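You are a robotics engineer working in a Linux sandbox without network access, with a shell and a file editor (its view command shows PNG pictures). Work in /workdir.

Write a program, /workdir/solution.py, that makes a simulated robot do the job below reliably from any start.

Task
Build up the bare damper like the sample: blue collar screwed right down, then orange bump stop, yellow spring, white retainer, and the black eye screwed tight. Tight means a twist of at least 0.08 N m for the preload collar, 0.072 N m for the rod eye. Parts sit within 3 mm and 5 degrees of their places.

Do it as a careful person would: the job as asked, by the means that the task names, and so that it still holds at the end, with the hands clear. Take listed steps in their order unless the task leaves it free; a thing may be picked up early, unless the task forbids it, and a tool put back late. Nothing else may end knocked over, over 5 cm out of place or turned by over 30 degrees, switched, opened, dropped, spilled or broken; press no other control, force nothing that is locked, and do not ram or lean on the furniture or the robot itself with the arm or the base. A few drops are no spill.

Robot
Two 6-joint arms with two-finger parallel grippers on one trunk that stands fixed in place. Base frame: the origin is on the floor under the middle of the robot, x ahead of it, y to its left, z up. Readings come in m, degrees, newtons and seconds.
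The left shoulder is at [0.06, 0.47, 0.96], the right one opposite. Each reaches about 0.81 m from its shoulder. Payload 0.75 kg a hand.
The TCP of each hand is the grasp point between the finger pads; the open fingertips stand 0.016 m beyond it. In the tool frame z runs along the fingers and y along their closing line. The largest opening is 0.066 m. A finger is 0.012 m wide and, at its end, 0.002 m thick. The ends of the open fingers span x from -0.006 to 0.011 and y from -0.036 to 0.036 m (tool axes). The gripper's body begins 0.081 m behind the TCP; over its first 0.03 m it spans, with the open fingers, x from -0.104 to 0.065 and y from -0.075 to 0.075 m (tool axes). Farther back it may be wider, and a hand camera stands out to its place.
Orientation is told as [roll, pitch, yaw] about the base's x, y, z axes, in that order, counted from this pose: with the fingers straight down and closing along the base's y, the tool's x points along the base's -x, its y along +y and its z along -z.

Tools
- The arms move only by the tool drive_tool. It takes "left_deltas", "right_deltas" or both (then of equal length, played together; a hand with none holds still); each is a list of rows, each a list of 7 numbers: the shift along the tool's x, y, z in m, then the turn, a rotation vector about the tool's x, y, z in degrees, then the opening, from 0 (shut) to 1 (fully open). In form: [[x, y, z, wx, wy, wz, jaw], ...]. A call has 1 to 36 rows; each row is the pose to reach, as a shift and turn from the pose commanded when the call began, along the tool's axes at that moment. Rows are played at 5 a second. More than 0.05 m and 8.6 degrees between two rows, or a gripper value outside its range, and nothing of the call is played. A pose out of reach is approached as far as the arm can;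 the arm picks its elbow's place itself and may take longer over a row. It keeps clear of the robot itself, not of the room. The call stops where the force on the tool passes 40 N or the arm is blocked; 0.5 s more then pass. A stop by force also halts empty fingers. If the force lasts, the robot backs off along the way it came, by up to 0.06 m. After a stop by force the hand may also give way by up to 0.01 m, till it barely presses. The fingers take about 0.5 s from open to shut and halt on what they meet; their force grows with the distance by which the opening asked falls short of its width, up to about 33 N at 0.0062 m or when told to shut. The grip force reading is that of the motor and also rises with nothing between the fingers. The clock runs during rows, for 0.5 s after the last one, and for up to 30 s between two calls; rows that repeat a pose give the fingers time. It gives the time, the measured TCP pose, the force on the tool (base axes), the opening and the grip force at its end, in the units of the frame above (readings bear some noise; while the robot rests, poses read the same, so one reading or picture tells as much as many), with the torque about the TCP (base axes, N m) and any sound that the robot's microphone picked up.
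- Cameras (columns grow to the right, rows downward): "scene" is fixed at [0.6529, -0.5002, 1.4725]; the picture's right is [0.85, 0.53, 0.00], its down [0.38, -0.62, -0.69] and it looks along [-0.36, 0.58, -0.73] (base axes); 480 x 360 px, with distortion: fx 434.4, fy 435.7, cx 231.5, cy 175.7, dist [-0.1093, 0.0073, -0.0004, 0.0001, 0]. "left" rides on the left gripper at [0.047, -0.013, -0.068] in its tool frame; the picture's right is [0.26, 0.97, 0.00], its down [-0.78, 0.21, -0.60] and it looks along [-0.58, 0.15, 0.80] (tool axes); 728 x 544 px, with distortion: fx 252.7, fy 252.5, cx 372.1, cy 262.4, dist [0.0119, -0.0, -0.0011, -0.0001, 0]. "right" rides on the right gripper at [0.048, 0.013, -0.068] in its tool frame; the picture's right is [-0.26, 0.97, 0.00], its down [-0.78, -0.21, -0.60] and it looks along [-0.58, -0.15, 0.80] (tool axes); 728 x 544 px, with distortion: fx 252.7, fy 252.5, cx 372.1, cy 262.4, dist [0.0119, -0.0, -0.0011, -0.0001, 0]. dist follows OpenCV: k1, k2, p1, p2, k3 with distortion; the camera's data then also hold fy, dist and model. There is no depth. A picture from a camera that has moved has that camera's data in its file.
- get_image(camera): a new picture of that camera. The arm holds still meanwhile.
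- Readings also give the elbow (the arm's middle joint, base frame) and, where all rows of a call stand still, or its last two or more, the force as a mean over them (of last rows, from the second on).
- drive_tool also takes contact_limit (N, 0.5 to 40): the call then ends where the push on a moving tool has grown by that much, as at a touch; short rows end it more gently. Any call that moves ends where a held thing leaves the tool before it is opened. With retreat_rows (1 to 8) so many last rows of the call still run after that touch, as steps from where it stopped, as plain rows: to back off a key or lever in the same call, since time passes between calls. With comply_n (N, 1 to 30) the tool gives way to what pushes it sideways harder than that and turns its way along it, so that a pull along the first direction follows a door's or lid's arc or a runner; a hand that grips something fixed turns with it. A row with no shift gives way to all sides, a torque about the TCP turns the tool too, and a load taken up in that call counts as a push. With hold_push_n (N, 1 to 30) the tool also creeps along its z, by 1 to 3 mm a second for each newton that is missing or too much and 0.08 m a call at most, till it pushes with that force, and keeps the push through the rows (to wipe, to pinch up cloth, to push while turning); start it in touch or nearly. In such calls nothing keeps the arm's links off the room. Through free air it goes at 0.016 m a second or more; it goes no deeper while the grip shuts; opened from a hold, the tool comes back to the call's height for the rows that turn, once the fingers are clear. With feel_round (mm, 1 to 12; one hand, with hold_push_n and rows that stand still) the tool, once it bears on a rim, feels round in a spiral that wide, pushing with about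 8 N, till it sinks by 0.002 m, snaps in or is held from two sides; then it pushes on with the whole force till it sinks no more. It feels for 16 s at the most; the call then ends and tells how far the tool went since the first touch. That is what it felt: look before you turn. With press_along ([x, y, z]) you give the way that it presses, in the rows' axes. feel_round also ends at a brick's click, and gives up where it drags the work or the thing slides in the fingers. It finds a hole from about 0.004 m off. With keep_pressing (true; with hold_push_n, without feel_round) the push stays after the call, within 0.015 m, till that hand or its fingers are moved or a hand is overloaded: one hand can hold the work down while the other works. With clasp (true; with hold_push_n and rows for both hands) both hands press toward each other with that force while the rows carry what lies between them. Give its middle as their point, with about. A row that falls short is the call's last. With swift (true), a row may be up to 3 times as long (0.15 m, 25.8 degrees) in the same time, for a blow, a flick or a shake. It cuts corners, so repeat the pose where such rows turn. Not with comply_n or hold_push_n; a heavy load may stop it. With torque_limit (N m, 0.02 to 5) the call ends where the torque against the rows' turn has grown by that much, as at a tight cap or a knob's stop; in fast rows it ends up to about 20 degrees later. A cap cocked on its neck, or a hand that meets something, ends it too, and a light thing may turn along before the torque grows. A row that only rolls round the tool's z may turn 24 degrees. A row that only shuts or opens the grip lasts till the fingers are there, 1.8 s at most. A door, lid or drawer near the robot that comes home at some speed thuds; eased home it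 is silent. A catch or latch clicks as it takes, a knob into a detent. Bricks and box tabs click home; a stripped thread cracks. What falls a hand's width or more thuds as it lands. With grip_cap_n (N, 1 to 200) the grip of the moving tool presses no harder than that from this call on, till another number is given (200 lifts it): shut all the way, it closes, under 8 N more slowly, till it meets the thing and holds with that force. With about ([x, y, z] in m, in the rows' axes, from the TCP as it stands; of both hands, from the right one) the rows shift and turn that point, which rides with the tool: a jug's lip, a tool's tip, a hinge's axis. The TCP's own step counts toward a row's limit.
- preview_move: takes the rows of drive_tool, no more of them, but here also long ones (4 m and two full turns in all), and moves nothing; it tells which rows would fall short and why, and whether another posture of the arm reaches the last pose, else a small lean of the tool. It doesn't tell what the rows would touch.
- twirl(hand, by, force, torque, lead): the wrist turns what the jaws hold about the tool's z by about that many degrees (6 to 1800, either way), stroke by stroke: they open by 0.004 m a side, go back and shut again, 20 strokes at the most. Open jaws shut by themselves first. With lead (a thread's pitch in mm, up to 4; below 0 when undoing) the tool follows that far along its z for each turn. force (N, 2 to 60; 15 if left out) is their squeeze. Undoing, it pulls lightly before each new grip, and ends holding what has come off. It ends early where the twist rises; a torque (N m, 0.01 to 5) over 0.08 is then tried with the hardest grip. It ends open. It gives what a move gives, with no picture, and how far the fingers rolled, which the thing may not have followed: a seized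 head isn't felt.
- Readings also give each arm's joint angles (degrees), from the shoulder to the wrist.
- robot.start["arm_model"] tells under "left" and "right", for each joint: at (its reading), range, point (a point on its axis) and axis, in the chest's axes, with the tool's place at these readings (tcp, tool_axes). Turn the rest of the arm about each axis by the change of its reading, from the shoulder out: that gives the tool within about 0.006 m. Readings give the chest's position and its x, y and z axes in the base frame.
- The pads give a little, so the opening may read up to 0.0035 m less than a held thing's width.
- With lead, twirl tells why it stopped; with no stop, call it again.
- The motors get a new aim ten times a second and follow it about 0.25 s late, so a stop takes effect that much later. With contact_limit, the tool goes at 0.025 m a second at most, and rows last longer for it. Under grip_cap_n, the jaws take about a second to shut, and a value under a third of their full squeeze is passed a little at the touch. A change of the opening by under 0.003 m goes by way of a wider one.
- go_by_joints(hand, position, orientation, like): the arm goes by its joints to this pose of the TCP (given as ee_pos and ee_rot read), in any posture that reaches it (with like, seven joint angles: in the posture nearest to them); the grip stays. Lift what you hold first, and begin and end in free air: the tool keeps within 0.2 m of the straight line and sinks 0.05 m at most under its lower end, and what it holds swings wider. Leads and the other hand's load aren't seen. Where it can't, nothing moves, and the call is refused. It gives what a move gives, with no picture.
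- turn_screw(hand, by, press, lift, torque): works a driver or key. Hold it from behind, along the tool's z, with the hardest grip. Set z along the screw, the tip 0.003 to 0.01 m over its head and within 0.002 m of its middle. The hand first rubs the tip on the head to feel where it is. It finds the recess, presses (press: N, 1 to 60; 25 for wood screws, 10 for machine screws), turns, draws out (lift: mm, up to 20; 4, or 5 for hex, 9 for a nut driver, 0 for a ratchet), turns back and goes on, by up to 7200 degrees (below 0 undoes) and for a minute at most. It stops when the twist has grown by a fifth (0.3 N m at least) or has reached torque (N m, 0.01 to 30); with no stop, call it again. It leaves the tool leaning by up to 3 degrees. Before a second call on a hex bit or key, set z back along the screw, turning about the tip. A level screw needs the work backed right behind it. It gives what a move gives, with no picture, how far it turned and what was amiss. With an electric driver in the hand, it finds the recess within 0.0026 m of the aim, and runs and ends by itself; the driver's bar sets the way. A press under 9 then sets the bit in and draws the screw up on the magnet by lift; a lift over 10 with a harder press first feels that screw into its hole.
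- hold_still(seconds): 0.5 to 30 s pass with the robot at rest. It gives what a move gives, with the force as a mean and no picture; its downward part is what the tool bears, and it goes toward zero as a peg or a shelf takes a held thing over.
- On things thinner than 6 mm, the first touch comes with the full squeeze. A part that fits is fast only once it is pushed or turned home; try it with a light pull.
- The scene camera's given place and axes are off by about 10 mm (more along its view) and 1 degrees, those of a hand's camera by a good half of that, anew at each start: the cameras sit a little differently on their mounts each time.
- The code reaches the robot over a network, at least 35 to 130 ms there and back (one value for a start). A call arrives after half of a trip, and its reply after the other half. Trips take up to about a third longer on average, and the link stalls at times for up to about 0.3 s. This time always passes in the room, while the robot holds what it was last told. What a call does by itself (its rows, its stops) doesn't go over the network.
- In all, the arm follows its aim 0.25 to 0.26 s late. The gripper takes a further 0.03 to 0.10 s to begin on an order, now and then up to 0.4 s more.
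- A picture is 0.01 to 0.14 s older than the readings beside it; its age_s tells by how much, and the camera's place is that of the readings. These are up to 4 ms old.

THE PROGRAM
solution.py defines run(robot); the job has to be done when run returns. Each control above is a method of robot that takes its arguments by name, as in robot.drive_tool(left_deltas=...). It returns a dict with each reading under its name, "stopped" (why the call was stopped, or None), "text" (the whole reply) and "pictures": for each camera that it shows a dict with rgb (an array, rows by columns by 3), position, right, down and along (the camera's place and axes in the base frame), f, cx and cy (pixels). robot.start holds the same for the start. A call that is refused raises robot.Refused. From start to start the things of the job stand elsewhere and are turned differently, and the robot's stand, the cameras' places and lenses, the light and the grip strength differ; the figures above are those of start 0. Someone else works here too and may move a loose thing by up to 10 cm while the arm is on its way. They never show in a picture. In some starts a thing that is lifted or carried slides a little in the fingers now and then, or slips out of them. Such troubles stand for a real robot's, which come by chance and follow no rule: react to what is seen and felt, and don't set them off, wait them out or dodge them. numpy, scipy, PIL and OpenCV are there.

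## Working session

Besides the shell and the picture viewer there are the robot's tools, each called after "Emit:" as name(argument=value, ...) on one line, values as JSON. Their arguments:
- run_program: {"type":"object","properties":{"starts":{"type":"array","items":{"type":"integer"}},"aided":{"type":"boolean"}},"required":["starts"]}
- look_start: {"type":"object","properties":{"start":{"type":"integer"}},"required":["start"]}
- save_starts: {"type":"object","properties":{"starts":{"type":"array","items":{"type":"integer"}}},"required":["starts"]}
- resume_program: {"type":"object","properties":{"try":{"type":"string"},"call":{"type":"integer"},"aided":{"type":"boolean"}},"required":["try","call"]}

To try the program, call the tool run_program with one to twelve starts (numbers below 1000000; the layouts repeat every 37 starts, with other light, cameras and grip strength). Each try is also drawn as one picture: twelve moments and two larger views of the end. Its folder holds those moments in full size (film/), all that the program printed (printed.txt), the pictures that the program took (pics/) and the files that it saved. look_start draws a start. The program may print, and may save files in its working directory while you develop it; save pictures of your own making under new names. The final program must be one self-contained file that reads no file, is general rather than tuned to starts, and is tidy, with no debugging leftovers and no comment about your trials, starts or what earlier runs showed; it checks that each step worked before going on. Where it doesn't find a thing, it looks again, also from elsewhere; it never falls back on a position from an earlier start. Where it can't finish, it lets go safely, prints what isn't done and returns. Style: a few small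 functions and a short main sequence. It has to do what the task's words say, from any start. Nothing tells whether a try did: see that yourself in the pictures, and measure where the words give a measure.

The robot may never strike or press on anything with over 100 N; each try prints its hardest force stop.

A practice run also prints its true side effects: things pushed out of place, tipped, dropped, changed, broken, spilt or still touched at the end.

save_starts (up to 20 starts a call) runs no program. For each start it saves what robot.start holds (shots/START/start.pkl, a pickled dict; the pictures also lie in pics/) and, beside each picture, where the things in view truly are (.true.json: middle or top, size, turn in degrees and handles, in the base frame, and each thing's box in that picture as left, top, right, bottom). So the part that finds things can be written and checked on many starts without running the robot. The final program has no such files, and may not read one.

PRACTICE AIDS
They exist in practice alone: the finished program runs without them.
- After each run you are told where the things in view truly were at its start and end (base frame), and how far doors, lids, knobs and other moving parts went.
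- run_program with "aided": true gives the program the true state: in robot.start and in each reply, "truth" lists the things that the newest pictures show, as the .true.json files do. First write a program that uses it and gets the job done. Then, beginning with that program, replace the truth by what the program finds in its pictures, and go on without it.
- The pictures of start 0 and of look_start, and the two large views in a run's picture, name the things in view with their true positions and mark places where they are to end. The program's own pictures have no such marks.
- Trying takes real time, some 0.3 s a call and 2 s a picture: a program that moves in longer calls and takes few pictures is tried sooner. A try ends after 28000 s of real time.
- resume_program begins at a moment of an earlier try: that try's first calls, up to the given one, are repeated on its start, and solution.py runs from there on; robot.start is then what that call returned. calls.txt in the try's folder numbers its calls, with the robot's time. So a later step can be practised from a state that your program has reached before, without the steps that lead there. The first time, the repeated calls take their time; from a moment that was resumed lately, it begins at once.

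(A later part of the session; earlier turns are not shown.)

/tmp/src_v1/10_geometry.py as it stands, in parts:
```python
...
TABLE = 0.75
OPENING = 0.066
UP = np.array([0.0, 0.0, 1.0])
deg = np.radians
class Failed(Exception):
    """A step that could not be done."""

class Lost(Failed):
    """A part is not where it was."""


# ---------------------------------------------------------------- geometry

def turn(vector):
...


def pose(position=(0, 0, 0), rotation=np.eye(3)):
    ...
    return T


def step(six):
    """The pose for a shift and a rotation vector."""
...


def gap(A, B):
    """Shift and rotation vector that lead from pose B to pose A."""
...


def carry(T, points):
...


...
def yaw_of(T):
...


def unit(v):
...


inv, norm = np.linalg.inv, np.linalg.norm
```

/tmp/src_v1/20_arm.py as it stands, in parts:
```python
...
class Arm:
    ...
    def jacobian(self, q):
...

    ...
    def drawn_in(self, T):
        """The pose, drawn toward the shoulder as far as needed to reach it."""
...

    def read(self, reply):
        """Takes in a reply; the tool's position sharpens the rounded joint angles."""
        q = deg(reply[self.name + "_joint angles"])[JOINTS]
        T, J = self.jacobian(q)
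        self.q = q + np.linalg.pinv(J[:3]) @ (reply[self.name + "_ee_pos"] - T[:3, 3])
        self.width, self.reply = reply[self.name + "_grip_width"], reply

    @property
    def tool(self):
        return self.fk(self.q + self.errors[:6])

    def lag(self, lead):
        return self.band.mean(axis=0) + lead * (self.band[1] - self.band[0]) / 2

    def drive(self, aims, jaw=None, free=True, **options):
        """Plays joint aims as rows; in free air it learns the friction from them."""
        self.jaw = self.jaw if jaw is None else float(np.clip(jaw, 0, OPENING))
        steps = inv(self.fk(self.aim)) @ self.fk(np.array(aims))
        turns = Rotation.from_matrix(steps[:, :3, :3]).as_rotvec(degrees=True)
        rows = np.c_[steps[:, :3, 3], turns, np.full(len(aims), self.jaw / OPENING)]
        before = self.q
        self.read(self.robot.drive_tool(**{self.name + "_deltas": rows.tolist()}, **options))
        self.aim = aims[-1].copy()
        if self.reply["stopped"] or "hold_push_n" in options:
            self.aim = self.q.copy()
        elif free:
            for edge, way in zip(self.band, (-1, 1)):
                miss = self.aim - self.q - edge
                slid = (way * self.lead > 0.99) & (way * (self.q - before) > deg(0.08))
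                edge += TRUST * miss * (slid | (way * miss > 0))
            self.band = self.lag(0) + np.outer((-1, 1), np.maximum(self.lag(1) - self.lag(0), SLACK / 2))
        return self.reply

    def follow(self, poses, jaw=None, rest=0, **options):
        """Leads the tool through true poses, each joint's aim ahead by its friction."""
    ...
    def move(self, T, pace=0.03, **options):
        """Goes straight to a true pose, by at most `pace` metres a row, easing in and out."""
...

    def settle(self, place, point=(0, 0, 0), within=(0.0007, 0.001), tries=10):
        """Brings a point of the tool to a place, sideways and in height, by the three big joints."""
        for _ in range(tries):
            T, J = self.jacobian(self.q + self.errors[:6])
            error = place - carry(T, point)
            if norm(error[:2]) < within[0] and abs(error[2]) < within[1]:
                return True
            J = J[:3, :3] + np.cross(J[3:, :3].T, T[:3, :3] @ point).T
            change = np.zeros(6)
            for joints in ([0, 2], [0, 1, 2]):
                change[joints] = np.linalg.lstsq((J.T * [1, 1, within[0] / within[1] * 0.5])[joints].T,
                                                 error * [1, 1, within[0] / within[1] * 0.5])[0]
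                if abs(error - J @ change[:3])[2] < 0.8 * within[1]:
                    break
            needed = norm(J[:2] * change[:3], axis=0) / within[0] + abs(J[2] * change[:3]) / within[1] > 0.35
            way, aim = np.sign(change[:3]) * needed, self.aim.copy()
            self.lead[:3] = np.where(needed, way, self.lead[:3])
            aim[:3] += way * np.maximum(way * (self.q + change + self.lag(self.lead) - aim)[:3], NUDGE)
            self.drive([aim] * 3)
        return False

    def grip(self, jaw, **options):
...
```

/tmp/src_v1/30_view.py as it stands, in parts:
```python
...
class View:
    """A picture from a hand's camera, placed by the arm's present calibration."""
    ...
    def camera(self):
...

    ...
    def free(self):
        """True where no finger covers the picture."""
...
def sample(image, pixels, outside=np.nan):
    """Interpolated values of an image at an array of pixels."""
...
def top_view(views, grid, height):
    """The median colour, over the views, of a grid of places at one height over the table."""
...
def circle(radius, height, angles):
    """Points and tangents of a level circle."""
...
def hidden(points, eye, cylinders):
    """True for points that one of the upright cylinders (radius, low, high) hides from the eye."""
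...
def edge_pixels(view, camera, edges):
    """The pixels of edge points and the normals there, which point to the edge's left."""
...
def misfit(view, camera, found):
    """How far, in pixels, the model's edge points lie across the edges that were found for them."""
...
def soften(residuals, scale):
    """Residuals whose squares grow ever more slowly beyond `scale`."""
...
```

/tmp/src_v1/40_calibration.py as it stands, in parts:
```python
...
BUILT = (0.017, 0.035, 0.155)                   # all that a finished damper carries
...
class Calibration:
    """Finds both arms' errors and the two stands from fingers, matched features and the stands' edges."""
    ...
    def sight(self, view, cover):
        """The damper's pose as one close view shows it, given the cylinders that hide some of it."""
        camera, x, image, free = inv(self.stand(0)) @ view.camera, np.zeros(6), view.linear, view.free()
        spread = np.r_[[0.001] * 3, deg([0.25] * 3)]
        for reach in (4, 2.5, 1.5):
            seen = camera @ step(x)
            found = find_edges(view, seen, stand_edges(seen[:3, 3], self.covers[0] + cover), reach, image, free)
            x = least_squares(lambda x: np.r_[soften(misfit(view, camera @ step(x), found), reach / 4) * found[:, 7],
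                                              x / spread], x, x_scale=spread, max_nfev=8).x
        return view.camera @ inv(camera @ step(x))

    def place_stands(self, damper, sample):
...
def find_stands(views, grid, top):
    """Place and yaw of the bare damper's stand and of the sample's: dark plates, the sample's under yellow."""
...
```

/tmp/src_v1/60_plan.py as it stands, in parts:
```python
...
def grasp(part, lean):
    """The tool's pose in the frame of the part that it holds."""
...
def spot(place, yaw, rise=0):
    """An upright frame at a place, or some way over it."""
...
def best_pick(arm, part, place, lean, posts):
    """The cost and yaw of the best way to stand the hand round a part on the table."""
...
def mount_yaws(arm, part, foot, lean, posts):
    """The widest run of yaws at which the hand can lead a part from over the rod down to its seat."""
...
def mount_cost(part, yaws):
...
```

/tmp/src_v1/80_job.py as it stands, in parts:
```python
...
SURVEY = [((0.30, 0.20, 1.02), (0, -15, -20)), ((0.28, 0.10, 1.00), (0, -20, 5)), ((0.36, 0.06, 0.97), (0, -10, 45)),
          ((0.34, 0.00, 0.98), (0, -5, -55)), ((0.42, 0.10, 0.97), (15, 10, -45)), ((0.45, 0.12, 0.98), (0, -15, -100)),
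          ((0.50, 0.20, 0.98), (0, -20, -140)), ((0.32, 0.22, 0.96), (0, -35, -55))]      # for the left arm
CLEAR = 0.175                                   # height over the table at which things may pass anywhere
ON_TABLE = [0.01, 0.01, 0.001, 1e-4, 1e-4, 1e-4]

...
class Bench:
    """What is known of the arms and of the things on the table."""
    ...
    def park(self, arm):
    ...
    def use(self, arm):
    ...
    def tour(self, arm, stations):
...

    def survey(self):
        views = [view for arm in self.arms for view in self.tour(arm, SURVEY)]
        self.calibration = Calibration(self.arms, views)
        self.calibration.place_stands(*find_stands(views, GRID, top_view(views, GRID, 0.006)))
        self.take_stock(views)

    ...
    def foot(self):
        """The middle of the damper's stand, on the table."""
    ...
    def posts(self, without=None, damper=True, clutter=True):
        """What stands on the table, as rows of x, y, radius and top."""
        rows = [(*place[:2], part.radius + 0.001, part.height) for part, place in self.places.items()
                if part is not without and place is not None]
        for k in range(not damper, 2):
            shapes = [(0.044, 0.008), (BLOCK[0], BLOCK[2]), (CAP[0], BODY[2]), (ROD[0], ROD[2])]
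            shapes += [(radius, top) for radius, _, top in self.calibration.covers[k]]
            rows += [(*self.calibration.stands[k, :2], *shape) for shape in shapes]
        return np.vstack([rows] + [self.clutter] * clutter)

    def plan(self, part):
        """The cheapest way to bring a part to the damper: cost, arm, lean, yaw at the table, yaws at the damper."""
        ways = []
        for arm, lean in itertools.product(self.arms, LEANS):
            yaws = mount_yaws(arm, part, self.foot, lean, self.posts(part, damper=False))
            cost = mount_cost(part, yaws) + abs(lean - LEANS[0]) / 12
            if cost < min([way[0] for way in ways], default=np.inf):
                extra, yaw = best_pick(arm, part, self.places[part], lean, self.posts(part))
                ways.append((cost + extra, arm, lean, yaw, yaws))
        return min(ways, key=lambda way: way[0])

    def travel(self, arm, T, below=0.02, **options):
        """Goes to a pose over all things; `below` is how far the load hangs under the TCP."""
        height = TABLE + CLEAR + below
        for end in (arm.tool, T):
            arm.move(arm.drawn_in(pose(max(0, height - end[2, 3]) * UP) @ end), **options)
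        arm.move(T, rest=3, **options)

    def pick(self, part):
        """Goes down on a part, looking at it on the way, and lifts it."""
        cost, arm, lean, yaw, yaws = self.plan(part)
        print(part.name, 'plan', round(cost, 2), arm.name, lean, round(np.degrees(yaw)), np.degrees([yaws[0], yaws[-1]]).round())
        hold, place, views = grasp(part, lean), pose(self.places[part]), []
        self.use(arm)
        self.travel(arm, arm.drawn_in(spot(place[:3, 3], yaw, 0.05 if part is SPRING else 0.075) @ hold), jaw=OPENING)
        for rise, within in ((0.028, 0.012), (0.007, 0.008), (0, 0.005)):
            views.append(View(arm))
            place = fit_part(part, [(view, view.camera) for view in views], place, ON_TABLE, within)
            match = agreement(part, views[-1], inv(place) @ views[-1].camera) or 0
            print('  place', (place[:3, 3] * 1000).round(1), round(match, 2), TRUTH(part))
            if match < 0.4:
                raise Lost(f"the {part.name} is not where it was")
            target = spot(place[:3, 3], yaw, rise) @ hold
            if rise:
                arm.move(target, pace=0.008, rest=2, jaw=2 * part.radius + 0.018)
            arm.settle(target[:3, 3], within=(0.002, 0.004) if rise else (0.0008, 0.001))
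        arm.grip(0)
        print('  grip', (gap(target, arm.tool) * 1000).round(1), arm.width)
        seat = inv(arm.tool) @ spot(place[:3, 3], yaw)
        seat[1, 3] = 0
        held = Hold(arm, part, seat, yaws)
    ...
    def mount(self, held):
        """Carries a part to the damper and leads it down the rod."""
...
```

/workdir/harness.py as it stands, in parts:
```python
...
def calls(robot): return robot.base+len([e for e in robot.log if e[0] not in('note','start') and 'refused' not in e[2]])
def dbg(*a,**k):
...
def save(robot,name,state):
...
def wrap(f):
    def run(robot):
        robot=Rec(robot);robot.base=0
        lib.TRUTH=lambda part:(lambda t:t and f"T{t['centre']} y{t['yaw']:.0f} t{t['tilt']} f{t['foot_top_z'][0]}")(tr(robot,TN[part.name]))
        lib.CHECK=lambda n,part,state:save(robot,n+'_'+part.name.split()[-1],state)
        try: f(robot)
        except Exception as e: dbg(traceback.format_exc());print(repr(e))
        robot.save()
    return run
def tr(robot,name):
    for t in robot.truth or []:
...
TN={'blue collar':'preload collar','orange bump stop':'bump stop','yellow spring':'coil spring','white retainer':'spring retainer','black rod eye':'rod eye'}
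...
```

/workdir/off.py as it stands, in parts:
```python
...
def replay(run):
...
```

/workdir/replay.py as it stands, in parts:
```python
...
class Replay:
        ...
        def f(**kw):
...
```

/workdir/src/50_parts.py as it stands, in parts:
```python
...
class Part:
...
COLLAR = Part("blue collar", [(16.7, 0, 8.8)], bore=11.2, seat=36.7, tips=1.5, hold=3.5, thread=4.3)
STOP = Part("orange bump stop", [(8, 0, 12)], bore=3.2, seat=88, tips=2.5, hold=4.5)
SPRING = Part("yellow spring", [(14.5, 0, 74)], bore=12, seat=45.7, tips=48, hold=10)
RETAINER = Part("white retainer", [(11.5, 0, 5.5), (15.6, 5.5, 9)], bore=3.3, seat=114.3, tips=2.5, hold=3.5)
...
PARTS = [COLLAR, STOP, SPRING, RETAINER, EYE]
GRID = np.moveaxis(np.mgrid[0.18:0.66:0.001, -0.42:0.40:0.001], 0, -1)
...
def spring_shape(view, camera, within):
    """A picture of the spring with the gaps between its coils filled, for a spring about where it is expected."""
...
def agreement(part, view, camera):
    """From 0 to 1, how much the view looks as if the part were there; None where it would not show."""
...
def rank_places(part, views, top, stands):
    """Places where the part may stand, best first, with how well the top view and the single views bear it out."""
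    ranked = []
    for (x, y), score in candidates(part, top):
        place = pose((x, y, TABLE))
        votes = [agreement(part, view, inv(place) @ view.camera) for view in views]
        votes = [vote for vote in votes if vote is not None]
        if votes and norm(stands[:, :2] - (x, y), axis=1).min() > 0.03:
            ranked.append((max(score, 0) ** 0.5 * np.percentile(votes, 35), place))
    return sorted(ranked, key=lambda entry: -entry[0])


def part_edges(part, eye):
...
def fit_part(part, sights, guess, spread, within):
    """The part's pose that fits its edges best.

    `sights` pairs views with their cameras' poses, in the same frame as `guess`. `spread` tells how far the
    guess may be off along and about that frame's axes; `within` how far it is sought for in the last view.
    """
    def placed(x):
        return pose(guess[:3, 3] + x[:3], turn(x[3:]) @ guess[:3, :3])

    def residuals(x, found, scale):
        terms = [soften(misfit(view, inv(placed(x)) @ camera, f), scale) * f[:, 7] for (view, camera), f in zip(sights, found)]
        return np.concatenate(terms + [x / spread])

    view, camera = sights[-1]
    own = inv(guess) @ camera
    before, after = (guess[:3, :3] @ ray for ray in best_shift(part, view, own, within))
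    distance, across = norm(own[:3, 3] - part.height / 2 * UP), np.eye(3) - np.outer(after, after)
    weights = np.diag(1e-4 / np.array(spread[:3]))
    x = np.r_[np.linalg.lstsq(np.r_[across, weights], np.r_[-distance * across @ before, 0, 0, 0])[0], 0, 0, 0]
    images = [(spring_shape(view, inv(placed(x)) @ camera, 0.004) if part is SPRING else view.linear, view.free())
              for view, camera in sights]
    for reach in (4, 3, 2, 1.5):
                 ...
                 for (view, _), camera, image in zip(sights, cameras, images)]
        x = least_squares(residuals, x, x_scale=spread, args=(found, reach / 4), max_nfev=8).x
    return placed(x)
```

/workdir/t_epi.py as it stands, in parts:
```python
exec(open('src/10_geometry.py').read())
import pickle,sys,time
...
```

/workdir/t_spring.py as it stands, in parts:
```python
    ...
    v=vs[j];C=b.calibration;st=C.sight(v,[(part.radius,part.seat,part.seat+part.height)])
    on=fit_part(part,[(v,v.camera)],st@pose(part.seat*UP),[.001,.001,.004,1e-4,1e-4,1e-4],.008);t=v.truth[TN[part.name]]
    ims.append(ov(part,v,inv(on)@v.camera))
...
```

View /workdir/view/m1.png

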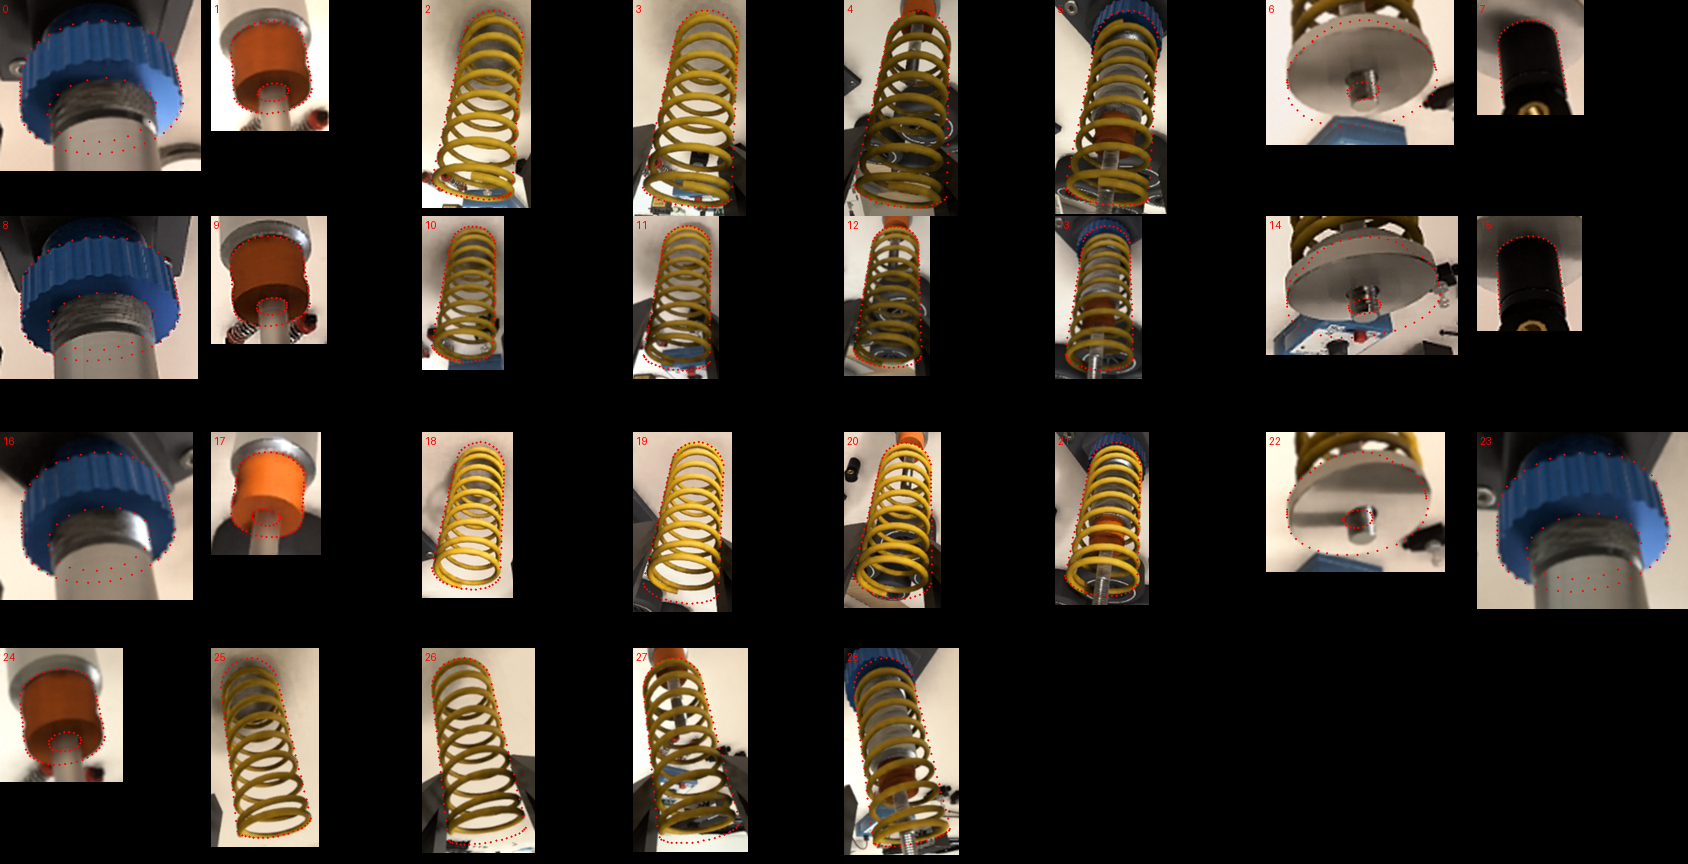

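```bash
cd /workdir; python - <<'E'
s=open('src/50_parts.py').read()
s=s.replace('[(14.5, 0, 74)]','[(14.4, 2, 72)]')
s+='''

def height_on_rod(part, view, camera):
    """The height of a part's foot on the damper: where its rims lie on the strongest edges of the view."""
    image = spring_shape(view, pose(-part.seat * UP) @ camera, 0.01)[..., None] if part is SPRING else view.colour
    image = cv2.GaussianBlur(np.where(view.free()[..., None], image, np.nan), (0, 0), 1.2)

    def support(height):
        own = pose(-height * UP) @ camera
        edges = part_edges(part, own[:3, 3])
        front = circle(part.radius, part.height, np.arctan2(own[1, 3], own[0, 3]) + np.linspace(-1, 1, 16))
        pixels, normals = edge_pixels(view, own, np.r_[edges[norm(edges[:, :2], axis=1) > part.bore + 0.001],
                                                       front[:16 * (part in (COLLAR, STOP, RETAINER))]])
        change = sample(image, pixels + 1.5 * normals) - sample(image, pixels - 1.5 * normals)
        return np.nansum(np.sqrt(abs(change)) * abs(normals[:, 1]).reshape(change.shape[:1] + (1,) * (change.ndim - 1)))

    return max(part.seat + np.arange(-0.003, 0.012, 0.00025), key=support)
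'''
open('src/50_parts.py','w').write(s)
t=open('t_spring.py').read()
t=t.replace("on=fit_part(part,[(v,v.camera)],st@pose(part.seat*UP),[.001,.001,.004,1e-4,1e-4,1e-4],.008)","on=st@pose(height_on_rod(part,v,inv(st)@v.camera)*UP)")
open('t_spring.py','w').write(t)
E
sed -i 's/change = sample(image, pixels + 1.5 \* normals) - sample(image, pixels - 1.5 \* normals)/change = np.diff(sample(image, pixels + np.multiply.outer((-1.5, 1.5), normals)), axis=0).reshape(len(pixels), -1)/; s/return np.nansum(np.sqrt(abs(change)) \* .*/return np.nansum(np.sqrt(abs(change)) * abs(normals[:, 1:]))/' src/50_parts.py; python t_spring.py | cut -c1-200
```

```text
022_start5
  collar [-2.9  2.9  0.5] [-2.8  3.  -0.1] [1.0, 1.0, 1.0] | hand [-0.3 -0.2 -0.9  7.7] [-0.  0.  0.  0.] | on [-0.   0.  -0.2] true -0.1 0 0.65
  stop [-3.8  1.3 -0.3] [-3.6  1.6 -0.9] [1.0, 1.0, 1.0] | hand [-0.5 -0.5 -1.   1.6] [-0.6 -0.5 -1.4 -1.2] | on [-0. -0. -1.] true -0.0 0 0.83
  spring [-3.4  3.5  0.3] [-1.5  3.5 -1.1] [1.0, 0.83, 0.87] | hand [ 0.9 -0.  -2.1  7.4] [  0.8  -0.1  -1.3 -27.4] | on [ 0. -0. -0.] true 1.3 0 0.78
  retainer [-2.8  0.7  0.9] [-2.5  0.9  0.2] [1.0, 0.91, 0.63] | hand [-0.1 -0.3 -0.3 -5. ] [ 0.3  0.2 -1.   9.7] | on [0. 0. 3.] true 3.2 0 0.43
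  eye [-1.4 -0.9  0.3] [-1.7 -0.8 -0.1] [0.89, 0.87, 0.81] | hand [-0.7  0.8  0.3 10.3] [-1.8 -0.1 -0.1 -3.7] | on [-0.   0.  -0.8] true 0.0 0 0.9
022_start1
  collar [0.1 3.1 1. ] [-0.1  3.1  1.2] [1.0, 1.0, 1.0] | hand [ 0.  -0.  -0.3 -5.8] [-0.1  0.1  0.1 -6. ] | on [-0.  -0.   0.8] true 0.9 0 0.63
  stop [-0.   1.7  1.4] [-0.2  2.   1. ] [1.0, 1.0, 1.0] | hand [-1.2  0.7 -0.9 -7.5] [ 0.6  0.2 -2.1 -7.4] | on [ 0.   0.  -0.3] true -0.0 0 0.8
  spring [-0.4  2.6 -0.2] [-0.7  2.7  0.2] [0.99, 0.95, 1.0] | hand [-0.5 -0.6  1.6 -6.4] [ -0.8  -0.3   3.8 -46.5] | on [-0.   0.  -0.3] true 1.3 0 0.86
  retainer [0.9 2.4 1.8] [0.9 2.8 0.6] [0.74, 0.67, 0.39] | hand [ 0.7  0.6 -0.5 -3.2] [0. 0. 0. 0.] | on [0.  0.  0.5] true 5.2 6 0.19
  eye [1.9 2.7 0.3] [1.6 2.7 0.9] [0.73, 0.49, 0.49] | hand [ 0.9  0.   0.3 -0.1] [ 0.3  0.1  0.5 -2.7] | on [-0.  -0.  -0.2] true 0.0 0 0.7
022_start2
  collar [ 0.8 -4.5  0.3] [ 0.8 -4.5  0.1] [1.0, 1.0, 1.0] | hand [-1.2  0.7 -0.6  0. ] [-1.6  0.4 -0.2 -4.5] | on [ 0. -0. -1.] true -0.1 0 0.66
  stop [ 0.7 -3.9 -0.3] [ 0.7 -3.9 -0.3] [1.0, 1.0, 1.0] | hand [-1.6 -0.2 -0.2  0.3] [-1.7 -0.1  0.2 -1. ] | on [ 0.  -0.  -0.5] true -0.0 0 0.93
  spring [ 0.6 -4.   0.6] [ 0.3 -3.7  0.9] [1.0, 0.94, 0.99] | hand [0. 0. 0. 0.] [ -0.1  -0.6  -0.9 -24.4] | on [-0.  0. -1.] true 1.3 0 0.95
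  retainer [-2.7 -5.3  1.7] [-2.  -5.3  0.3] [1.0, 1.0, 0.94] | hand [-1.2 -0.2  0.3 10.6] [-0.4  1.  -1.2  0.1] | on [0.  0.  4.7] true 5.2 6 0.57
022_start3
  collar [ 2.8 -5.6  1.4] [ 3.1 -5.7  0.3] [1.0, 1.0, 1.0] | hand [ 0.5 -0.8 -0.9  4.2] [ 0.7  0.1 -0.7  2.3] | on [ 0. -0. -0.] true 0.9 0 0.65
  stop [ 2.3 -4.3  0.2] [ 2.5 -4.5  0.3] [1.0, 1.0, 1.0] | hand [-1.3  0.1  1.   2.2] [-1.2  0.2  0.6  8.3] | on [ 0.  -0.  -0.5] true -0.0 0 0.85
  spring [ 4.4 -4.9 -1.9] [ 4.6 -4.5 -1.6] [0.86, 0.85, 0.92] | hand [ -1.9  -0.2   0.9 -13.5] [ -2.1  -0.4  -0.4 -33.5] | on [0.  0.  0.5] true 1.3 0 0.74
```

```bash
cd /workdir; python - <<'E'
s=open('src/30_view.py').read()
s+='''

def refine(residuals, start, spread, steps=8):
    """Least squares from a first guess whose entries may be off by about `spread`."""
    return start + least_squares(lambda change: residuals(start + change), 0 * start, x_scale=spread,
                                 max_nfev=steps, ftol=1e-3).x
'''
open('src/30_view.py','w').write(s)
s=open('src/50_parts.py').read()
s=s.replace("x = least_squares(residuals, x, x_scale=spread, args=(found, reach / 4), max_nfev=8).x","x = refine(lambda x: residuals(x, found, reach / 4), x, spread)")
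s=s.replace('''        votes = [agreement(part, view, inv(place) @ view.camera) for view in views]
        votes = [vote for vote in votes if vote is not None]
''','''        votes = [agreement(part, view, inv(place) @ view.camera) for view in views
                 if not any(hidden(np.array([[x - a, y - b, part.height / 2]]), view.camera[:3, 3] - (a, b, TABLE),
                                   [(BUILT[0], 0, BUILT[2])])[0] for a, b, _ in stands)]
        votes = [vote for vote in votes if vote is not None]
''').replace("np.percentile(votes, 35)","np.percentile(votes, 45)")
open('src/50_parts.py','w').write(s)
s=open('src/40_calibration.py').read()
s=s.replace('''            x = least_squares(lambda x: np.r_[soften(misfit(view, camera @ step(x), found), reach / 4) * found[:, 7],
                                              x / spread], x, x_scale=spread, max_nfev=8).x
''','''            x = refine(lambda x: np.r_[soften(misfit(view, camera @ step(x), found), reach / 4) * found[:, 7],
                                       x / spread], x, spread)
''')
open('src/40_calibration.py','w').write(s)
E
python t_spring.py | cut -c1-130; python t_find.py
```

```text
022_start5
  collar [-2.9  2.9  0.5] [-2.8  3.1 -0.1] [1.0, 1.0, 1.0] | hand [-0.3 -0.2 -0.9  7.7] [ 0.3 -0.4 -0.6 10.5] | on [ 0.   0.  -0.3
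  stop [-3.8  1.3 -0.3] [-3.6  1.6 -0.9] [1.0, 1.0, 1.0] | hand [-0.5 -0.5 -1.   1.7] [-0.6 -0.5 -1.4 -1.2] | on [-0.  0. -1.] tru
  spring [-3.4  3.5  0.3] [-1.5  3.5 -1.1] [1.0, 0.83, 0.87] | hand [ 0.9 -0.  -2.1  7.3] [  0.8  -0.1  -1.3 -27.9] | on [0. 0. 0.
  retainer [-2.8  0.7  0.9] [-2.5  0.9  0.2] [1.0, 0.91, 0.63] | hand [-0.1 -0.3 -0.3 -5. ] [ 0.3  0.2 -1.1  9. ] | on [0. 0. 3.] 
  eye [-1.4 -0.9  0.3] [-1.7 -0.8 -0.1] [0.89, 0.87, 0.81] | hand [-0.7  0.8  0.3 10.3] [-1.8 -0.1 -0.1 -3.6] | on [-0.  -0.  -0.7
022_start1
  collar [0.  3.1 1. ] [-0.1  3.1  1.1] [1.0, 1.0, 1.0] | hand [ 0.  -0.  -0.4 -5.8] [-0.1  0.1 -0.  -5.9] | on [-0.  -0.   0.7] t
  stop [-0.   1.7  1.4] [-0.2  2.   1. ] [1.0, 1.0, 1.0] | hand [-1.2  0.7 -0.9 -7.6] [ 0.6  0.2 -2.1 -7.3] | on [-0.   0.  -0.3] 
  spring [-0.4  2.6 -0.2] [-0.7  2.7  0.2] [0.99, 0.95, 1.0] | hand [-0.5 -0.6  1.6 -6.3] [ -0.8  -0.3   3.8 -46.2] | on [ 0.  -0.
  retainer [0.9 2.4 1.8] [1.  2.8 0.6] [0.74, 0.67, 0.39] | hand [ 0.7  0.6 -0.6 -3.1] [-0.4 -0.   0.7 10.2] | on [ 0.  -0.   0.5]
  eye [1.9 2.7 0.3] [1.6 2.7 0.9] [0.73, 0.49, 0.49] | hand [ 0.9  0.   0.3 -0.1] [ 0.3  0.1  0.5 -2.8] | on [-0.   0.  -0.3] true
022_start2
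  collar [ 0.8 -4.5  0.3] [ 0.8 -4.5  0.1] [1.0, 1.0, 1.0] | hand [-1.2  0.7 -0.6  0.3] [-1.5  0.4 -0.2 -4.4] | on [ 0.  0. -1.] t
  stop [ 0.7 -3.9 -0.3] [ 0.9 -3.9 -0.5] [1.0, 1.0, 1.0] | hand [-1.5 -0.2 -0.4  0.3] [-1.7 -0.1  0.1 -1. ] | on [-0.  -0.  -0.5] 
  spring [ 0.6 -4.   0.6] [ 0.3 -3.7  0.9] [1.0, 0.94, 0.99] | hand [ 0.  -0.1  0.   9.1] [ -0.1  -0.6  -1.  -24.6] | on [ 0.  0. 
  retainer [-2.7 -5.3  1.7] [-2.  -5.3  0.3] [1.0, 1.0, 0.94] | hand [-1.1 -0.1  0.1 10.4] [-0.4  1.  -1.1 -0.9] | on [0.  0.  4.7
022_start3
  collar [ 2.8 -5.6  1.4] [ 3.1 -5.7  0.3] [1.0, 1.0, 1.0] | hand [ 0.5 -0.8 -1.   4.6] [ 0.8  0.1 -0.7  2.4] | on [0.  0.  0.3] t
  stop [ 2.3 -4.3  0.2] [ 2.5 -4.5  0.3] [1.0, 1.0, 1.0] | hand [-1.3  0.1  1.   2.2] [-1.2  0.2  0.6  8.2] | on [ 0.  -0.  -0.5] 
  spring [ 4.4 -4.8 -2. ] [ 4.6 -4.5 -1.6] [0.86, 0.85, 0.92] | hand [ -1.9  -0.2   0.8 -13.6] [ -2.1  -0.4  -0.4 -33.5] | on [0. 
start0   0.92/0.34 e 5  | 1.00/0.26 e 4  | 0.85/0.00 e 3  | 0.98/0.28 e 5  | 0.90/0.38 e 4 
start0   0.92/0.32 e 5  | 1.00/0.42 e 4  | 0.87/0.16 e 6  | 0.94/0.27 e 5  | 0.83/0.29 e 4 
start1   0.96/0.25 e 2  | 0.99/0.27 e 1  | 0.80/0.00 e 1  | 1.00/0.40 e 1  | 0.84/0.25 e 2 
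start1   0.96/0.26 e 2  | 0.98/0.33 e 2  | 0.79/0.35 e 4  | 1.00/0.48 e 1  | 0.56/0.29 e 6 
start2   0.85/0.00 e 5  | 0.99/0.31 e 4  | 0.85/0.01 e 5  | 1.00/0.00 e 5  | 0.78/0.22 e 5 
start2   0.85/0.00 e 6  | 0.98/0.34 e 5  | 0.81/0.27 e 7  | 1.00/0.36 e 5  | 0.80/0.27 e 6 
start3   0.92/0.23 e 5  | 1.00/0.21 e 5  | 0.79/0.07 e 7  | 0.99/0.03 e 4  | 0.92/0.35 e 4 
start3   0.91/0.10 e 6  | 0.99/0.00 e 5  | 0.82/0.29 e 6  | 0.92/0.45 e 4  | 0.86/0.39 e 4 
start5   0.84/0.26 e 4  | 1.00/0.30 e 2  | 0.69/0.00 e 4  | 1.00/0.08 e 2  | 0.84/0.29 e 1 
start5   0.87/0.22 e 4  | 1.00/0.04 e 3  | 0.83/0.33 e 5  | 1.00/0.19 e 3  | 0.81/0.41 e 1 
start7   0.96/0.23 e 3  | 0.99/0.27 e 2  | 0.78/0.04 e 3  | 1.00/0.30 e 3  | 0.92/0.30 e 2 
start7   0.97/0.25 e 4  | 0.98/0.37 e 2  | 0.75/0.25 e 5  | 1.00/0.24 e 2  | 0.86/0.32 e 3 
start9   0.93/0.07 e 2  | 1.00/0.46 e 2  | 0.85/0.06 e 3  | 1.00/0.08 e 0  | 0.80/0.28 e 3 
start9   0.86/0.00 e 2  | 0.99/0.49 e 2  | 0.89/0.34 e 2  | 1.00/0.13 e 0  | 0.88/0.34 e 3 
start17  0.97/nan e 7  | 0.96/0.49 e 6  | 0.70/0.01 e 6  | 1.00/0.00 e 7  | 0.87/0.35 e 7 
start17  0.90/0.22 e 7  | 0.99/0.46 e 6  | 0.85/0.19 e 4  | 1.00/0.02 e 7  | 0.77/0.38 e 7 
start20  0.93/0.26 e 2  | 0.99/0.38 e 1  | 0.87/0.16 e 1  | 1.00/0.37 e 2  | 0.91/0.37 e 1 
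start20  0.95/0.00 e 2  | 0.99/0.34 e 2  | 0.90/0.00 e 1  | 0.95/0.33 e 2  | 0.83/0.45 e 3 
start28  0.96/0.22 e 2  | 0.98/0.17 e 1  | 0.84/0.24 e 1  | 1.00/0.65 e 2 ![0.62 0.39] | 0.91/0.32 e 2 
start28  0.95/0.24 e 2  | 0.90/0.38 e 1  | 0.88/0.25 e 1  | 1.00/0.04 e 2  | 0.92/0.33 e 2 
```

```bash
cd /workdir; python - <<'E'
s=open('src/10_geometry.py').read()
s=s.replace('''

class Lost(Failed):
    """A part is not where it was."""
''','')
open('src/10_geometry.py','w').write(s)
s=open('src/20_arm.py').read()
s=s.replace('''        if self.reply["stopped"] or "hold_push_n" in options:
            self.aim = self.q.copy()
''','''        if self.reply["stopped"]:
            self.aim = self.q.copy()
            if "left the tool" in self.reply["stopped"]:
                raise Failed("it slipped out of the fingers")
            if "torque_limit" not in options:
                raise Failed("the hand met something")
''')
open('src/20_arm.py','w').write(s)
s=open('src/50_parts.py').read()
s=s.replace("votes = [vote for vote in votes if vote is not None]","votes = [vote for vote in votes if vote is not None and np.isfinite(vote)]")
open('src/50_parts.py','w').write(s)
E
cat > src/70_hold.py <<'E'


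# ---------------------------------------------------------------- a part in the hand

IN_HAND = [0.003, 0.0007, 0.003, 0.01, 0.03, 0.01]
PECKS = [(0, 0), (-1, 0), (1, 0), (0, 0), (-2, 0), (0, 1), (0, -1), (2, 0), (-3, 0), (-1.5, 1.2), (-1.5, -1.2),
         (1.5, 1.2), (1.5, -1.2), (3, 0), (-4, 0), (4, 0)]      # mm, away from the camera and across
PITCH = 0.001                                   # of both threads
GENTLE, FIRM = 0.05, 0.2                        # torques that end a stroke: to find a thread's end, to tighten


class Hold:
    """A part between the fingers of an arm, and the work on the damper with it."""

    def __init__(self, calibration, arm, part, lean, yaws):
        self.calibration, self.arm, self.part, self.lean, self.yaws = calibration, arm, part, lean, yaws
        self.seat = inv(grasp(part, lean))      # the part's pose in the tool's frame
        self.foot, self.yaw = calibration.stand(0)[:3, 3], yaws[len(yaws) // 2]

    @property
    def place(self):
        return self.arm.tool @ self.seat

    @property
    def height(self):
        return self.place[2, 3] - self.foot[2]

    def at(self, height, yaw=None, aside=(0, 0)):
        """The tool's pose for the part on the damper's axis."""
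        return spot(self.foot, self.yaw if yaw is None else yaw, height) @ pose((*aside, 0)) @ inv(self.seat)

    def holds(self):
        return self.arm.jaw == 0 and abs(self.arm.width - self.part.width) < 0.003

    def feel(self):
        if not self.holds():
            raise Failed("it is not in the fingers")

    def look(self):
        """Follows any slide of the part in the fingers."""
        self.feel()
        view = View(self.arm)
        seen = fit_part(self.part, [(view, view.mount)], self.seat, IN_HAND, 0.008)
        ray, slide = unit(self.seat[:3, 3] - view.mount[:3, 3]), gap(seen, self.seat)
        across = slide[:3] - ray * (slide[:3] @ ray)
        print('  in hand', (slide * 1000).round(1), 'across', (norm(across) * 1000).round(1), 'along', (slide[:3] @ ray * 1000).round(1), TRUTH(self.part, self.place), TRUTH(self.part, self.arm.tool @ seen))  # dev
        self.seat = seen if norm(across) > 0.0018 or norm(slide[:3]) > 0.003 else pose(across) @ self.seat
        return view

    def sight(self, view):
        """Finds the damper's axis at the part's height anew; gives the damper's pose."""
        height = self.place[2, 3] - TABLE
        stand = self.calibration.sight(view, [(self.part.radius, height, height + self.part.height)])
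        self.foot = carry(stand, (height - 0.012) * UP) - (height - 0.012) * UP
        return stand

    def lower(self, height, pace=0.004, **options):
        self.arm.move(self.at(height), pace, rest=2, **options)
        self.feel()

    def peck(self, top, aside):
        """Lines the part up just over a height and lets the shoulder alone lower it; True if it goes on."""
        arm, point = self.arm, self.seat[:3, 3]
        T, J = arm.jacobian(arm.q + arm.errors[:6])
        way = J[:3, 1] + np.cross(J[3:, 1], T[:3, :3] @ point)
        entry = carry(self.at(top, aside=aside), point)
        arm.settle(entry + 0.005 * way / way[2], point, within=(0.0006, 0.002), tries=6)
        before = self.place[:3, 3]  # dev
        arm.lead[1:3] = 1, 0
        aim = np.r_[arm.aim[0], (arm.q + arm.lag(arm.lead))[1:3], arm.aim[3:]]
        for sink in (self.height - top + 0.004, 0.003, 0.003):
            aim[1] -= sink / way[2]
            arm.drive([(arm.aim + aim) / 2] + [aim] * 3, free=False)
            print('  peck', aside * 1000, ((before - self.foot) @ turn(self.yaw * UP) * 1000).round(1), ((self.place[:3, 3] - self.foot) @ turn(self.yaw * UP) * 1000).round(1))  # dev
            if self.height < top - 0.0025:
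                return True
        return False

    def slip_over(self, top):
        """Brings the part's hole over what ends at that height, and feels for it in a growing pattern."""
        for count, aside in enumerate(PECKS):
            self.lower(top + 0.011, free=count == 0)
            if count % 2 == 0:
                self.sight(self.look())
            if self.peck(top, np.array(aside) / 1000):
                return
        raise Failed("it does not go on")

    def swing(self, yaw, height, pace=7.5, **options):
        """Turns the hand about the damper's axis, by `pace` degrees a row; True if it met resistance."""
        start, last = self.height, self.yaw + (yaw_of(self.place) - self.yaw + np.pi) % (2 * np.pi) - np.pi
        steps = np.linspace(0, 1, int(abs(yaw - last) / deg(pace)) + 2)[1:]
        self.yaw = yaw
        return bool(self.arm.follow([self.at(start + (height - start) * min(1, 3 * s), last + s * (yaw - last))
                                     for s in steps], **options)["stopped"])

    def let_go(self):
        self.arm.grip(2 * self.part.radius + 0.014)
        self.seat = inv(grasp(self.part, self.lean))

    def take(self, height, yaw):
        """Grips the part where it sits on the damper."""
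        height -= 0.002 * (self.part is COLLAR)
        self.swing(yaw, height)
        self.arm.settle(self.foot + height * UP, self.seat[:3, 3], within=(0.0015, 0.002), tries=5)
        self.arm.grip(0)
        self.feel()

    def screw(self):
        """Turns the part stroke by stroke until two strokes in a row meet the thread's end, and tightens it."""
        first, last, left, stops = self.yaws[-1], self.yaws[0], self.part.thread, []
        self.swing(first, self.height - 0.001, free=False)
        while stops[-2:] != [True, True]:
            if left < -0.004 or len(stops) > 60:
                raise Failed("it does not get tight")
            end = max(last, first - deg(60)) if any(stops[-3:]) or left < 0 else last
            push = 0.003 if len(stops) < 2 else 0.001
            stops.append(self.swing(end, self.height - push, free=False, torque_limit=GENTLE))
            print('  stroke', len(stops), ((self.place[:3, 3] - self.foot) * 1000).round(1), round(np.degrees(first - yaw_of(self.place))) % 360, self.arm.width, (self.arm.reply["stopped"] or '').split(': the ')[-1][:6], TRUTH(self.part))  # dev
            left -= PITCH * ((first - yaw_of(self.place) + 1) % (2 * np.pi) - 1) / (2 * np.pi)
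            self.let_go()
            self.take(self.part.seat + max(0, left), first)
        self.swing(first - deg(50), self.height, pace=3, free=False, torque_limit=FIRM)
        print('  firm', round(left * 1000, 2), round(np.degrees(first - yaw_of(self.place))) % 360, (self.arm.reply["stopped"] or '').split(': the ')[-1][:6], TRUTH(self.part))  # dev
        for _ in range(EXTRA):  # dev
            self.let_go(); self.take(self.part.seat, first); self.swing(first - deg(50), self.height, pace=3, free=False, torque_limit=FIRM)  # dev
            print('  extra', round(np.degrees(first - yaw_of(self.place))) % 360, (self.arm.reply["stopped"] or '').split(': the ')[-1][:6], TRUTH(self.part))  # dev

    def work_in(self):
        """Presses the retainer into the spring, twisting it to and fro so that the spring finds the middle."""
        middle, calm = self.yaws[len(self.yaws) // 2], 0
        for count in range(10):
            yaw = np.clip(middle + deg(30) * (-1) ** count, self.yaws[0], self.yaws[-1])
            self.swing(yaw, min(self.height, self.part.seat + 0.002) - 0.004 - 0.001 * count * (calm == 0), free=False)
            self.feel()
            print('  twist', ((self.place[:3, 3] - self.foot) * 1000).round(1), self.arm.reply[self.arm.name + '_ft_force'], TRUTH(self.part), TRUTH(SPRING))  # dev
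            calm += self.height < self.part.seat + 0.0017
            if calm == 2:
                return

    def work_home(self):
        """Leads the part down to its seat, lets go and sees that it sits there."""
        part = self.part
        for _ in range(4):
            if part is SPRING:
                self.lower(part.seat + 0.009, free=False)
                self.sight(self.look())
                self.arm.settle(self.foot + (part.seat + 0.004) * UP, self.seat[:3, 3], (0.0006, 0.003), 5, free=False)
            self.lower(min(self.height, part.seat + part.thread) - 0.001, free=False)
            print('  down', ((self.place[:3, 3] - self.foot) * 1000).round(1), TRUTH(part))  # dev
            if part.thread:
                self.screw()
            if part is RETAINER:
                self.work_in()
            felt = self.height if part is RETAINER else 0
            self.let_go()
            view = View(self.arm)
            height = height_on_rod(part, view, inv(self.sight(view)) @ view.camera)
            print('  seen', round((height - part.seat) * 1000, 1), TRUTH(part))  # dev
            if max(height, felt) < part.seat + 0.002:
                return
            self.take(max(height, felt), self.yaws[len(self.yaws) // 2])
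        raise Failed("it does not come down to its seat")
E
python - <<'E'
s=open('/workdir/src/20_arm.py').read()
s=s.replace("within=(0.0007, 0.001), tries=10):","within=(0.0007, 0.001), tries=10, free=True):").replace("self.drive([aim] * 3)\n","self.drive([aim] * 3, free=free)\n")
open('/workdir/src/20_arm.py','w').write(s)
s=open('/workdir/src/80_job.py').read()
a=s.index('    def survey(self):');b=s.index('    @property\n    def foot')
s=s[:a]+'''    def look_round(self):
        return [view for arm in self.arms for view in self.tour(arm, SURVEY)]

    def survey(self):
        views = self.look_round()
        self.calibration = Calibration(self.arms, views)
        self.calibration.place_stands(*find_stands(views, GRID, top_view(views, GRID, 0.006)))
        self.take_stock(views)

    def take_stock(self, views):
        """Finds the parts that are still loose, and what else stands in the hands' way."""
        top, self.places = top_view(views, GRID, 0.009), {}
        for part in PARTS[len(self.mounted):]:
            for score, place in rank_places(part, views, top, self.calibration.stands)[:1]:
                print('  stock', part.name, round(score, 2), TRUTH(part, place))  # dev
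                if score > 0.55:
                    self.places[part] = place[:3, 3]
        cells = GRID[::8, ::8][(cv2.blur(top[..., 0], (5, 5)) < 0.5)[::8, ::8] & (top[::8, ::8, 0] > 0)]
        for x, y, radius, _ in self.posts(clutter=False):
            cells = cells[norm(cells - (x, y), axis=1) > radius + 0.008]
        self.clutter = np.c_[cells, np.tile([0.006, 0.055], (len(cells), 1))]

'''+s[b:]
s=s.replace("if part is not without and place is not None]","if part is not without]")
a=s.index('    def plan(self, part):')
s=s[:a]+'''    def plan(self, part):
        """The cheapest way to bring a part to the damper: arm, lean, yaw at the table, yaws at the damper."""
        best = np.inf, None
        for arm, lean in itertools.product(self.arms, LEANS):
            yaws = mount_yaws(arm, part, self.foot, lean, self.posts(part, damper=False))
            cost, yaw = mount_cost(part, yaws) + abs(lean - LEANS[0]) / 12, None
            if cost < best[0] and part in self.places:
                extra, yaw = best_pick(arm, part, self.places[part], lean, self.posts(part))
                cost += extra
            best = min(best, (cost, (arm, lean, yaw, yaws)), key=lambda way: way[0])
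        if best[1] is None:
            raise Failed("no hand can bring it to the damper")
        print(part.name, 'plan', round(best[0], 2), best[1][0].name, best[1][1], best[1][2] and round(np.degrees(best[1][2])), np.degrees([best[1][3][0], best[1][3][-1]]).round())  # dev
        return best[1]

    def travel(self, arm, T, below=0.02, **options):
        """Goes to a pose over all things; `below` is how far the load hangs under the TCP."""
        height = TABLE + CLEAR + below
        for end in (arm.tool, T):
            arm.move(arm.drawn_in(pose(max(0, height - end[2, 3]) * UP) @ end), **options)
        arm.move(T, rest=3, **options)

    def withdraw(self, arm):
        """Opens the fingers and lifts the hand straight up."""
        if arm.jaw == 0:
            arm.grip(arm.width + 0.016)
        rise = TABLE + CLEAR + 0.02 - arm.tool[2, 3]
        if rise > 0.01:
            arm.move(arm.drawn_in(pose(rise * UP) @ arm.tool), pace=0.015, free=False)

    def pick(self, held, yaw):
        """Goes down on a part, looking at it on the way, and lifts it. Gives the pose in which it gripped."""
        arm, part, hold = held.arm, held.part, inv(held.seat)
        place, views = pose(self.places[part]), []
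        self.travel(arm, arm.drawn_in(spot(place[:3, 3], yaw, 0.05 if part is SPRING else 0.075) @ hold), jaw=OPENING)
        for rise, within in ((0.028, 0.012), (0.007, 0.008), (0, 0.005)):
            views.append(View(arm))
            place = fit_part(part, [(view, view.camera) for view in views], place, ON_TABLE, within)
            match = agreement(part, views[-1], inv(place) @ views[-1].camera) or 0
            print('  place', round(match, 2), TRUTH(part, place))  # dev
            if not match > 0.25:
                raise Failed("it is not where it was")
            target = spot(place[:3, 3], yaw, rise) @ hold
            if rise:
                arm.move(target, pace=0.008, rest=2, jaw=2 * part.radius + 0.018)
            arm.settle(target[:3, 3], within=(0.002, 0.004) if rise else (0.0008, 0.001))
        arm.grip(0)
        print('  grip', (gap(target, arm.tool) * 1000).round(1), arm.width)  # dev
        gripped = arm.tool
        held.seat = inv(gripped) @ spot(place[:3, 3], yaw)
        held.seat[1, 3] = 0
        held.feel()
        arm.move(pose(0.03 * UP) @ gripped, pace=0.008, rest=3)
        held.look()
        return spot(place[:3, 3], yaw)

    def put_down(self, held, place):
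        self.travel(held.arm, pose(0.015 * UP) @ place @ inv(held.seat), below=inv(held.seat)[2, 3])
        held.arm.move(pose(-0.001 * UP) @ place @ inv(held.seat), pace=0.004, rest=3, free=False)
        held.let_go()

    def bring(self, held, yaw):
        """Carries a part from the table and slips it over the rod; if it will not go on, it is put back."""
        place = self.pick(held, yaw)
        try:
            self.travel(held.arm, held.at(ROD[2] + 0.02), below=inv(held.seat)[2, 3])
            if held.part in (COLLAR, SPRING):
                held.sight(held.look())
            held.slip_over({COLLAR: BODY[2], SPRING: STOP.seat + STOP.height}.get(held.part, ROD[2]))
        except Failed:
            if held.holds():
                self.put_down(held, place)
            raise

    def reach(self, held):
        """Grips a part that has come to lie on the damper."""
        part = held.part
        self.travel(held.arm, held.at(ROD[2] + 0.02), jaw=2 * part.radius + 0.02)
        held.arm.move(held.at(part.seat + 0.008), pace=0.008, rest=3)
        view = View(held.arm)
        held.take(height_on_rod(part, view, inv(held.sight(view)) @ view.camera), held.yaw)

    def install(self, part):
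        """Puts one part on the damper; after a mishap it looks round and starts again."""
        for _ in range(ATTEMPTS):
            try:
                arm, lean, yaw, yaws = self.plan(part)
                held = Hold(self.calibration, arm, part, lean, yaws)
                self.use(arm)
                if part in self.places:
                    self.bring(held, yaw)
                else:
                    self.reach(held)
                held.work_home()
                self.withdraw(arm)
                self.places.pop(part, None)
                self.mounted.append(part)
                self.calibration.covers[0].append((part.radius, part.seat, part.seat + part.height))
                return
            except Failed as trouble:
                print(f"The {part.name}: {trouble}.")
                EVENT(part, trouble)  # dev
                for arm in self.arms:
                    self.withdraw(arm)
                self.take_stock(self.look_round())
        raise Failed(f"the {part.name} could not be put on")


def run(robot):
    bench = Bench(robot)
    try:
        bench.survey()
        CHECK('survey', bench)  # dev
        for part in PARTS:
            bench.install(part)
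        print("The damper is built up.")
    except (Failed, robot.Refused) as trouble:
        print(f"Stopped: {trouble}. Not done: {', '.join(part.name for part in PARTS[len(bench.mounted):])}.")
    for arm in bench.arms:
        bench.withdraw(arm)
        bench.park(arm)
'''
s=s.replace("ON_TABLE = [","ATTEMPTS = 5\nON_TABLE = [")
open('/workdir/src/80_job.py','w').write(s)
h=open('/workdir/harness.py').read()
a=h.index("        lib.TRUTH=");b=h.index("        try: f(robot)")
h=h[:a]+'''        def TRUTH(part,place=None):
            t=tr(robot,TN[part.name])
            if not t: return 'T?'
            if place is None: return f"T{np.round(np.array(t['centre'])*1000).astype(int)} y{t['yaw']:.0f} t{t['tilt']}"
            return f"E{((carry(place,(0.037 if part is SPRING else part.height/2)*UP)-t['centre'])*1000).round(1)} t{t['tilt']}/{np.degrees(np.arccos(min(1,place[2,2]))):.0f}"
        lib.TRUTH=TRUTH
        lib.CHECK=lambda n,state:save(robot,n,state)
        def EVENT(part,trouble):
            last=[e for e in robot.log if e[0]=='drive_tool' and 'time' in e[2]][-1]
            h='left' if 'left_deltas' in last[1] else 'right'
            m=f"!! call {calls(robot)} {part.name}: {trouble} hand z{last[2][h+'_ee_pos'][2]} {TRUTH(part)}";print(m);dbg(m)
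        lib.EVENT=EVENT
'''+h[b:]
h=h.replace("        robot.save()\n","        robot.save()\n        print(' | '.join(p.name.split()[-1]+' '+TRUTH(p) for p in PARTS))\n")
h+="lib.EXTRA=0\n"
open('/workdir/harness.py','w').write(h)
E
cat > solution.py <<'E'
import sys
sys.path.insert(0,'/workdir')
import harness
harness.lib.EXTRA=2
run=harness.wrap(harness.lib.run)
E
python replay.py 022_start1; cat /tmp/rp/dbg.txt; rm /tmp/rp/dbg.txt
```

```text
log ends/differs at 41: drive_tool
  stock blue collar 0.85 E[-1.   3.   0.4] t0/0
  stock orange bump stop 0.99 E[1. 2. 0.] t0/0
  stock yellow spring 0.75 E[-2.  1.  0.] t0/0
  stock white retainer 1.0 E[0.  1.  0.5] t0/0
  stock black rod eye 0.9 E[1. 2. 0.] t0/0
== checkpoint survey call 34
blue collar plan 0.35 right 25 27 [-26. 124.]
  place 1.0 E[0.  3.1 1. ] t0/0
```

```bash
cd /workdir; /usr/bin/time -v python replay.py 022_start1 2>&1 | grep -E "Maximum res|Elapsed|User time" || python - <<'E'
import subprocess,resource,time
t=time.time();subprocess.run('python replay.py 022_start1',shell=True);r=resource.getrusage(resource.RUSAGE_CHILDREN);print(r.ru_maxrss/1000,r.ru_utime,time.time()-t)
E
free -m; cat /sys/fs/cgroup/memory.max 2>/dev/null; df -h /workdir | tail -1; du -sh runs
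```

```text
log ends/differs at 41: drive_tool
529.22 11.664423 9.985645771026611
               total        used        free      shared  buff/cache   available
Mem:            3984         355        3125          13         726        3628
Swap:              0           0           0
/dev/vda        252G  5.7G   76G   7% /
4.1G	runs
```

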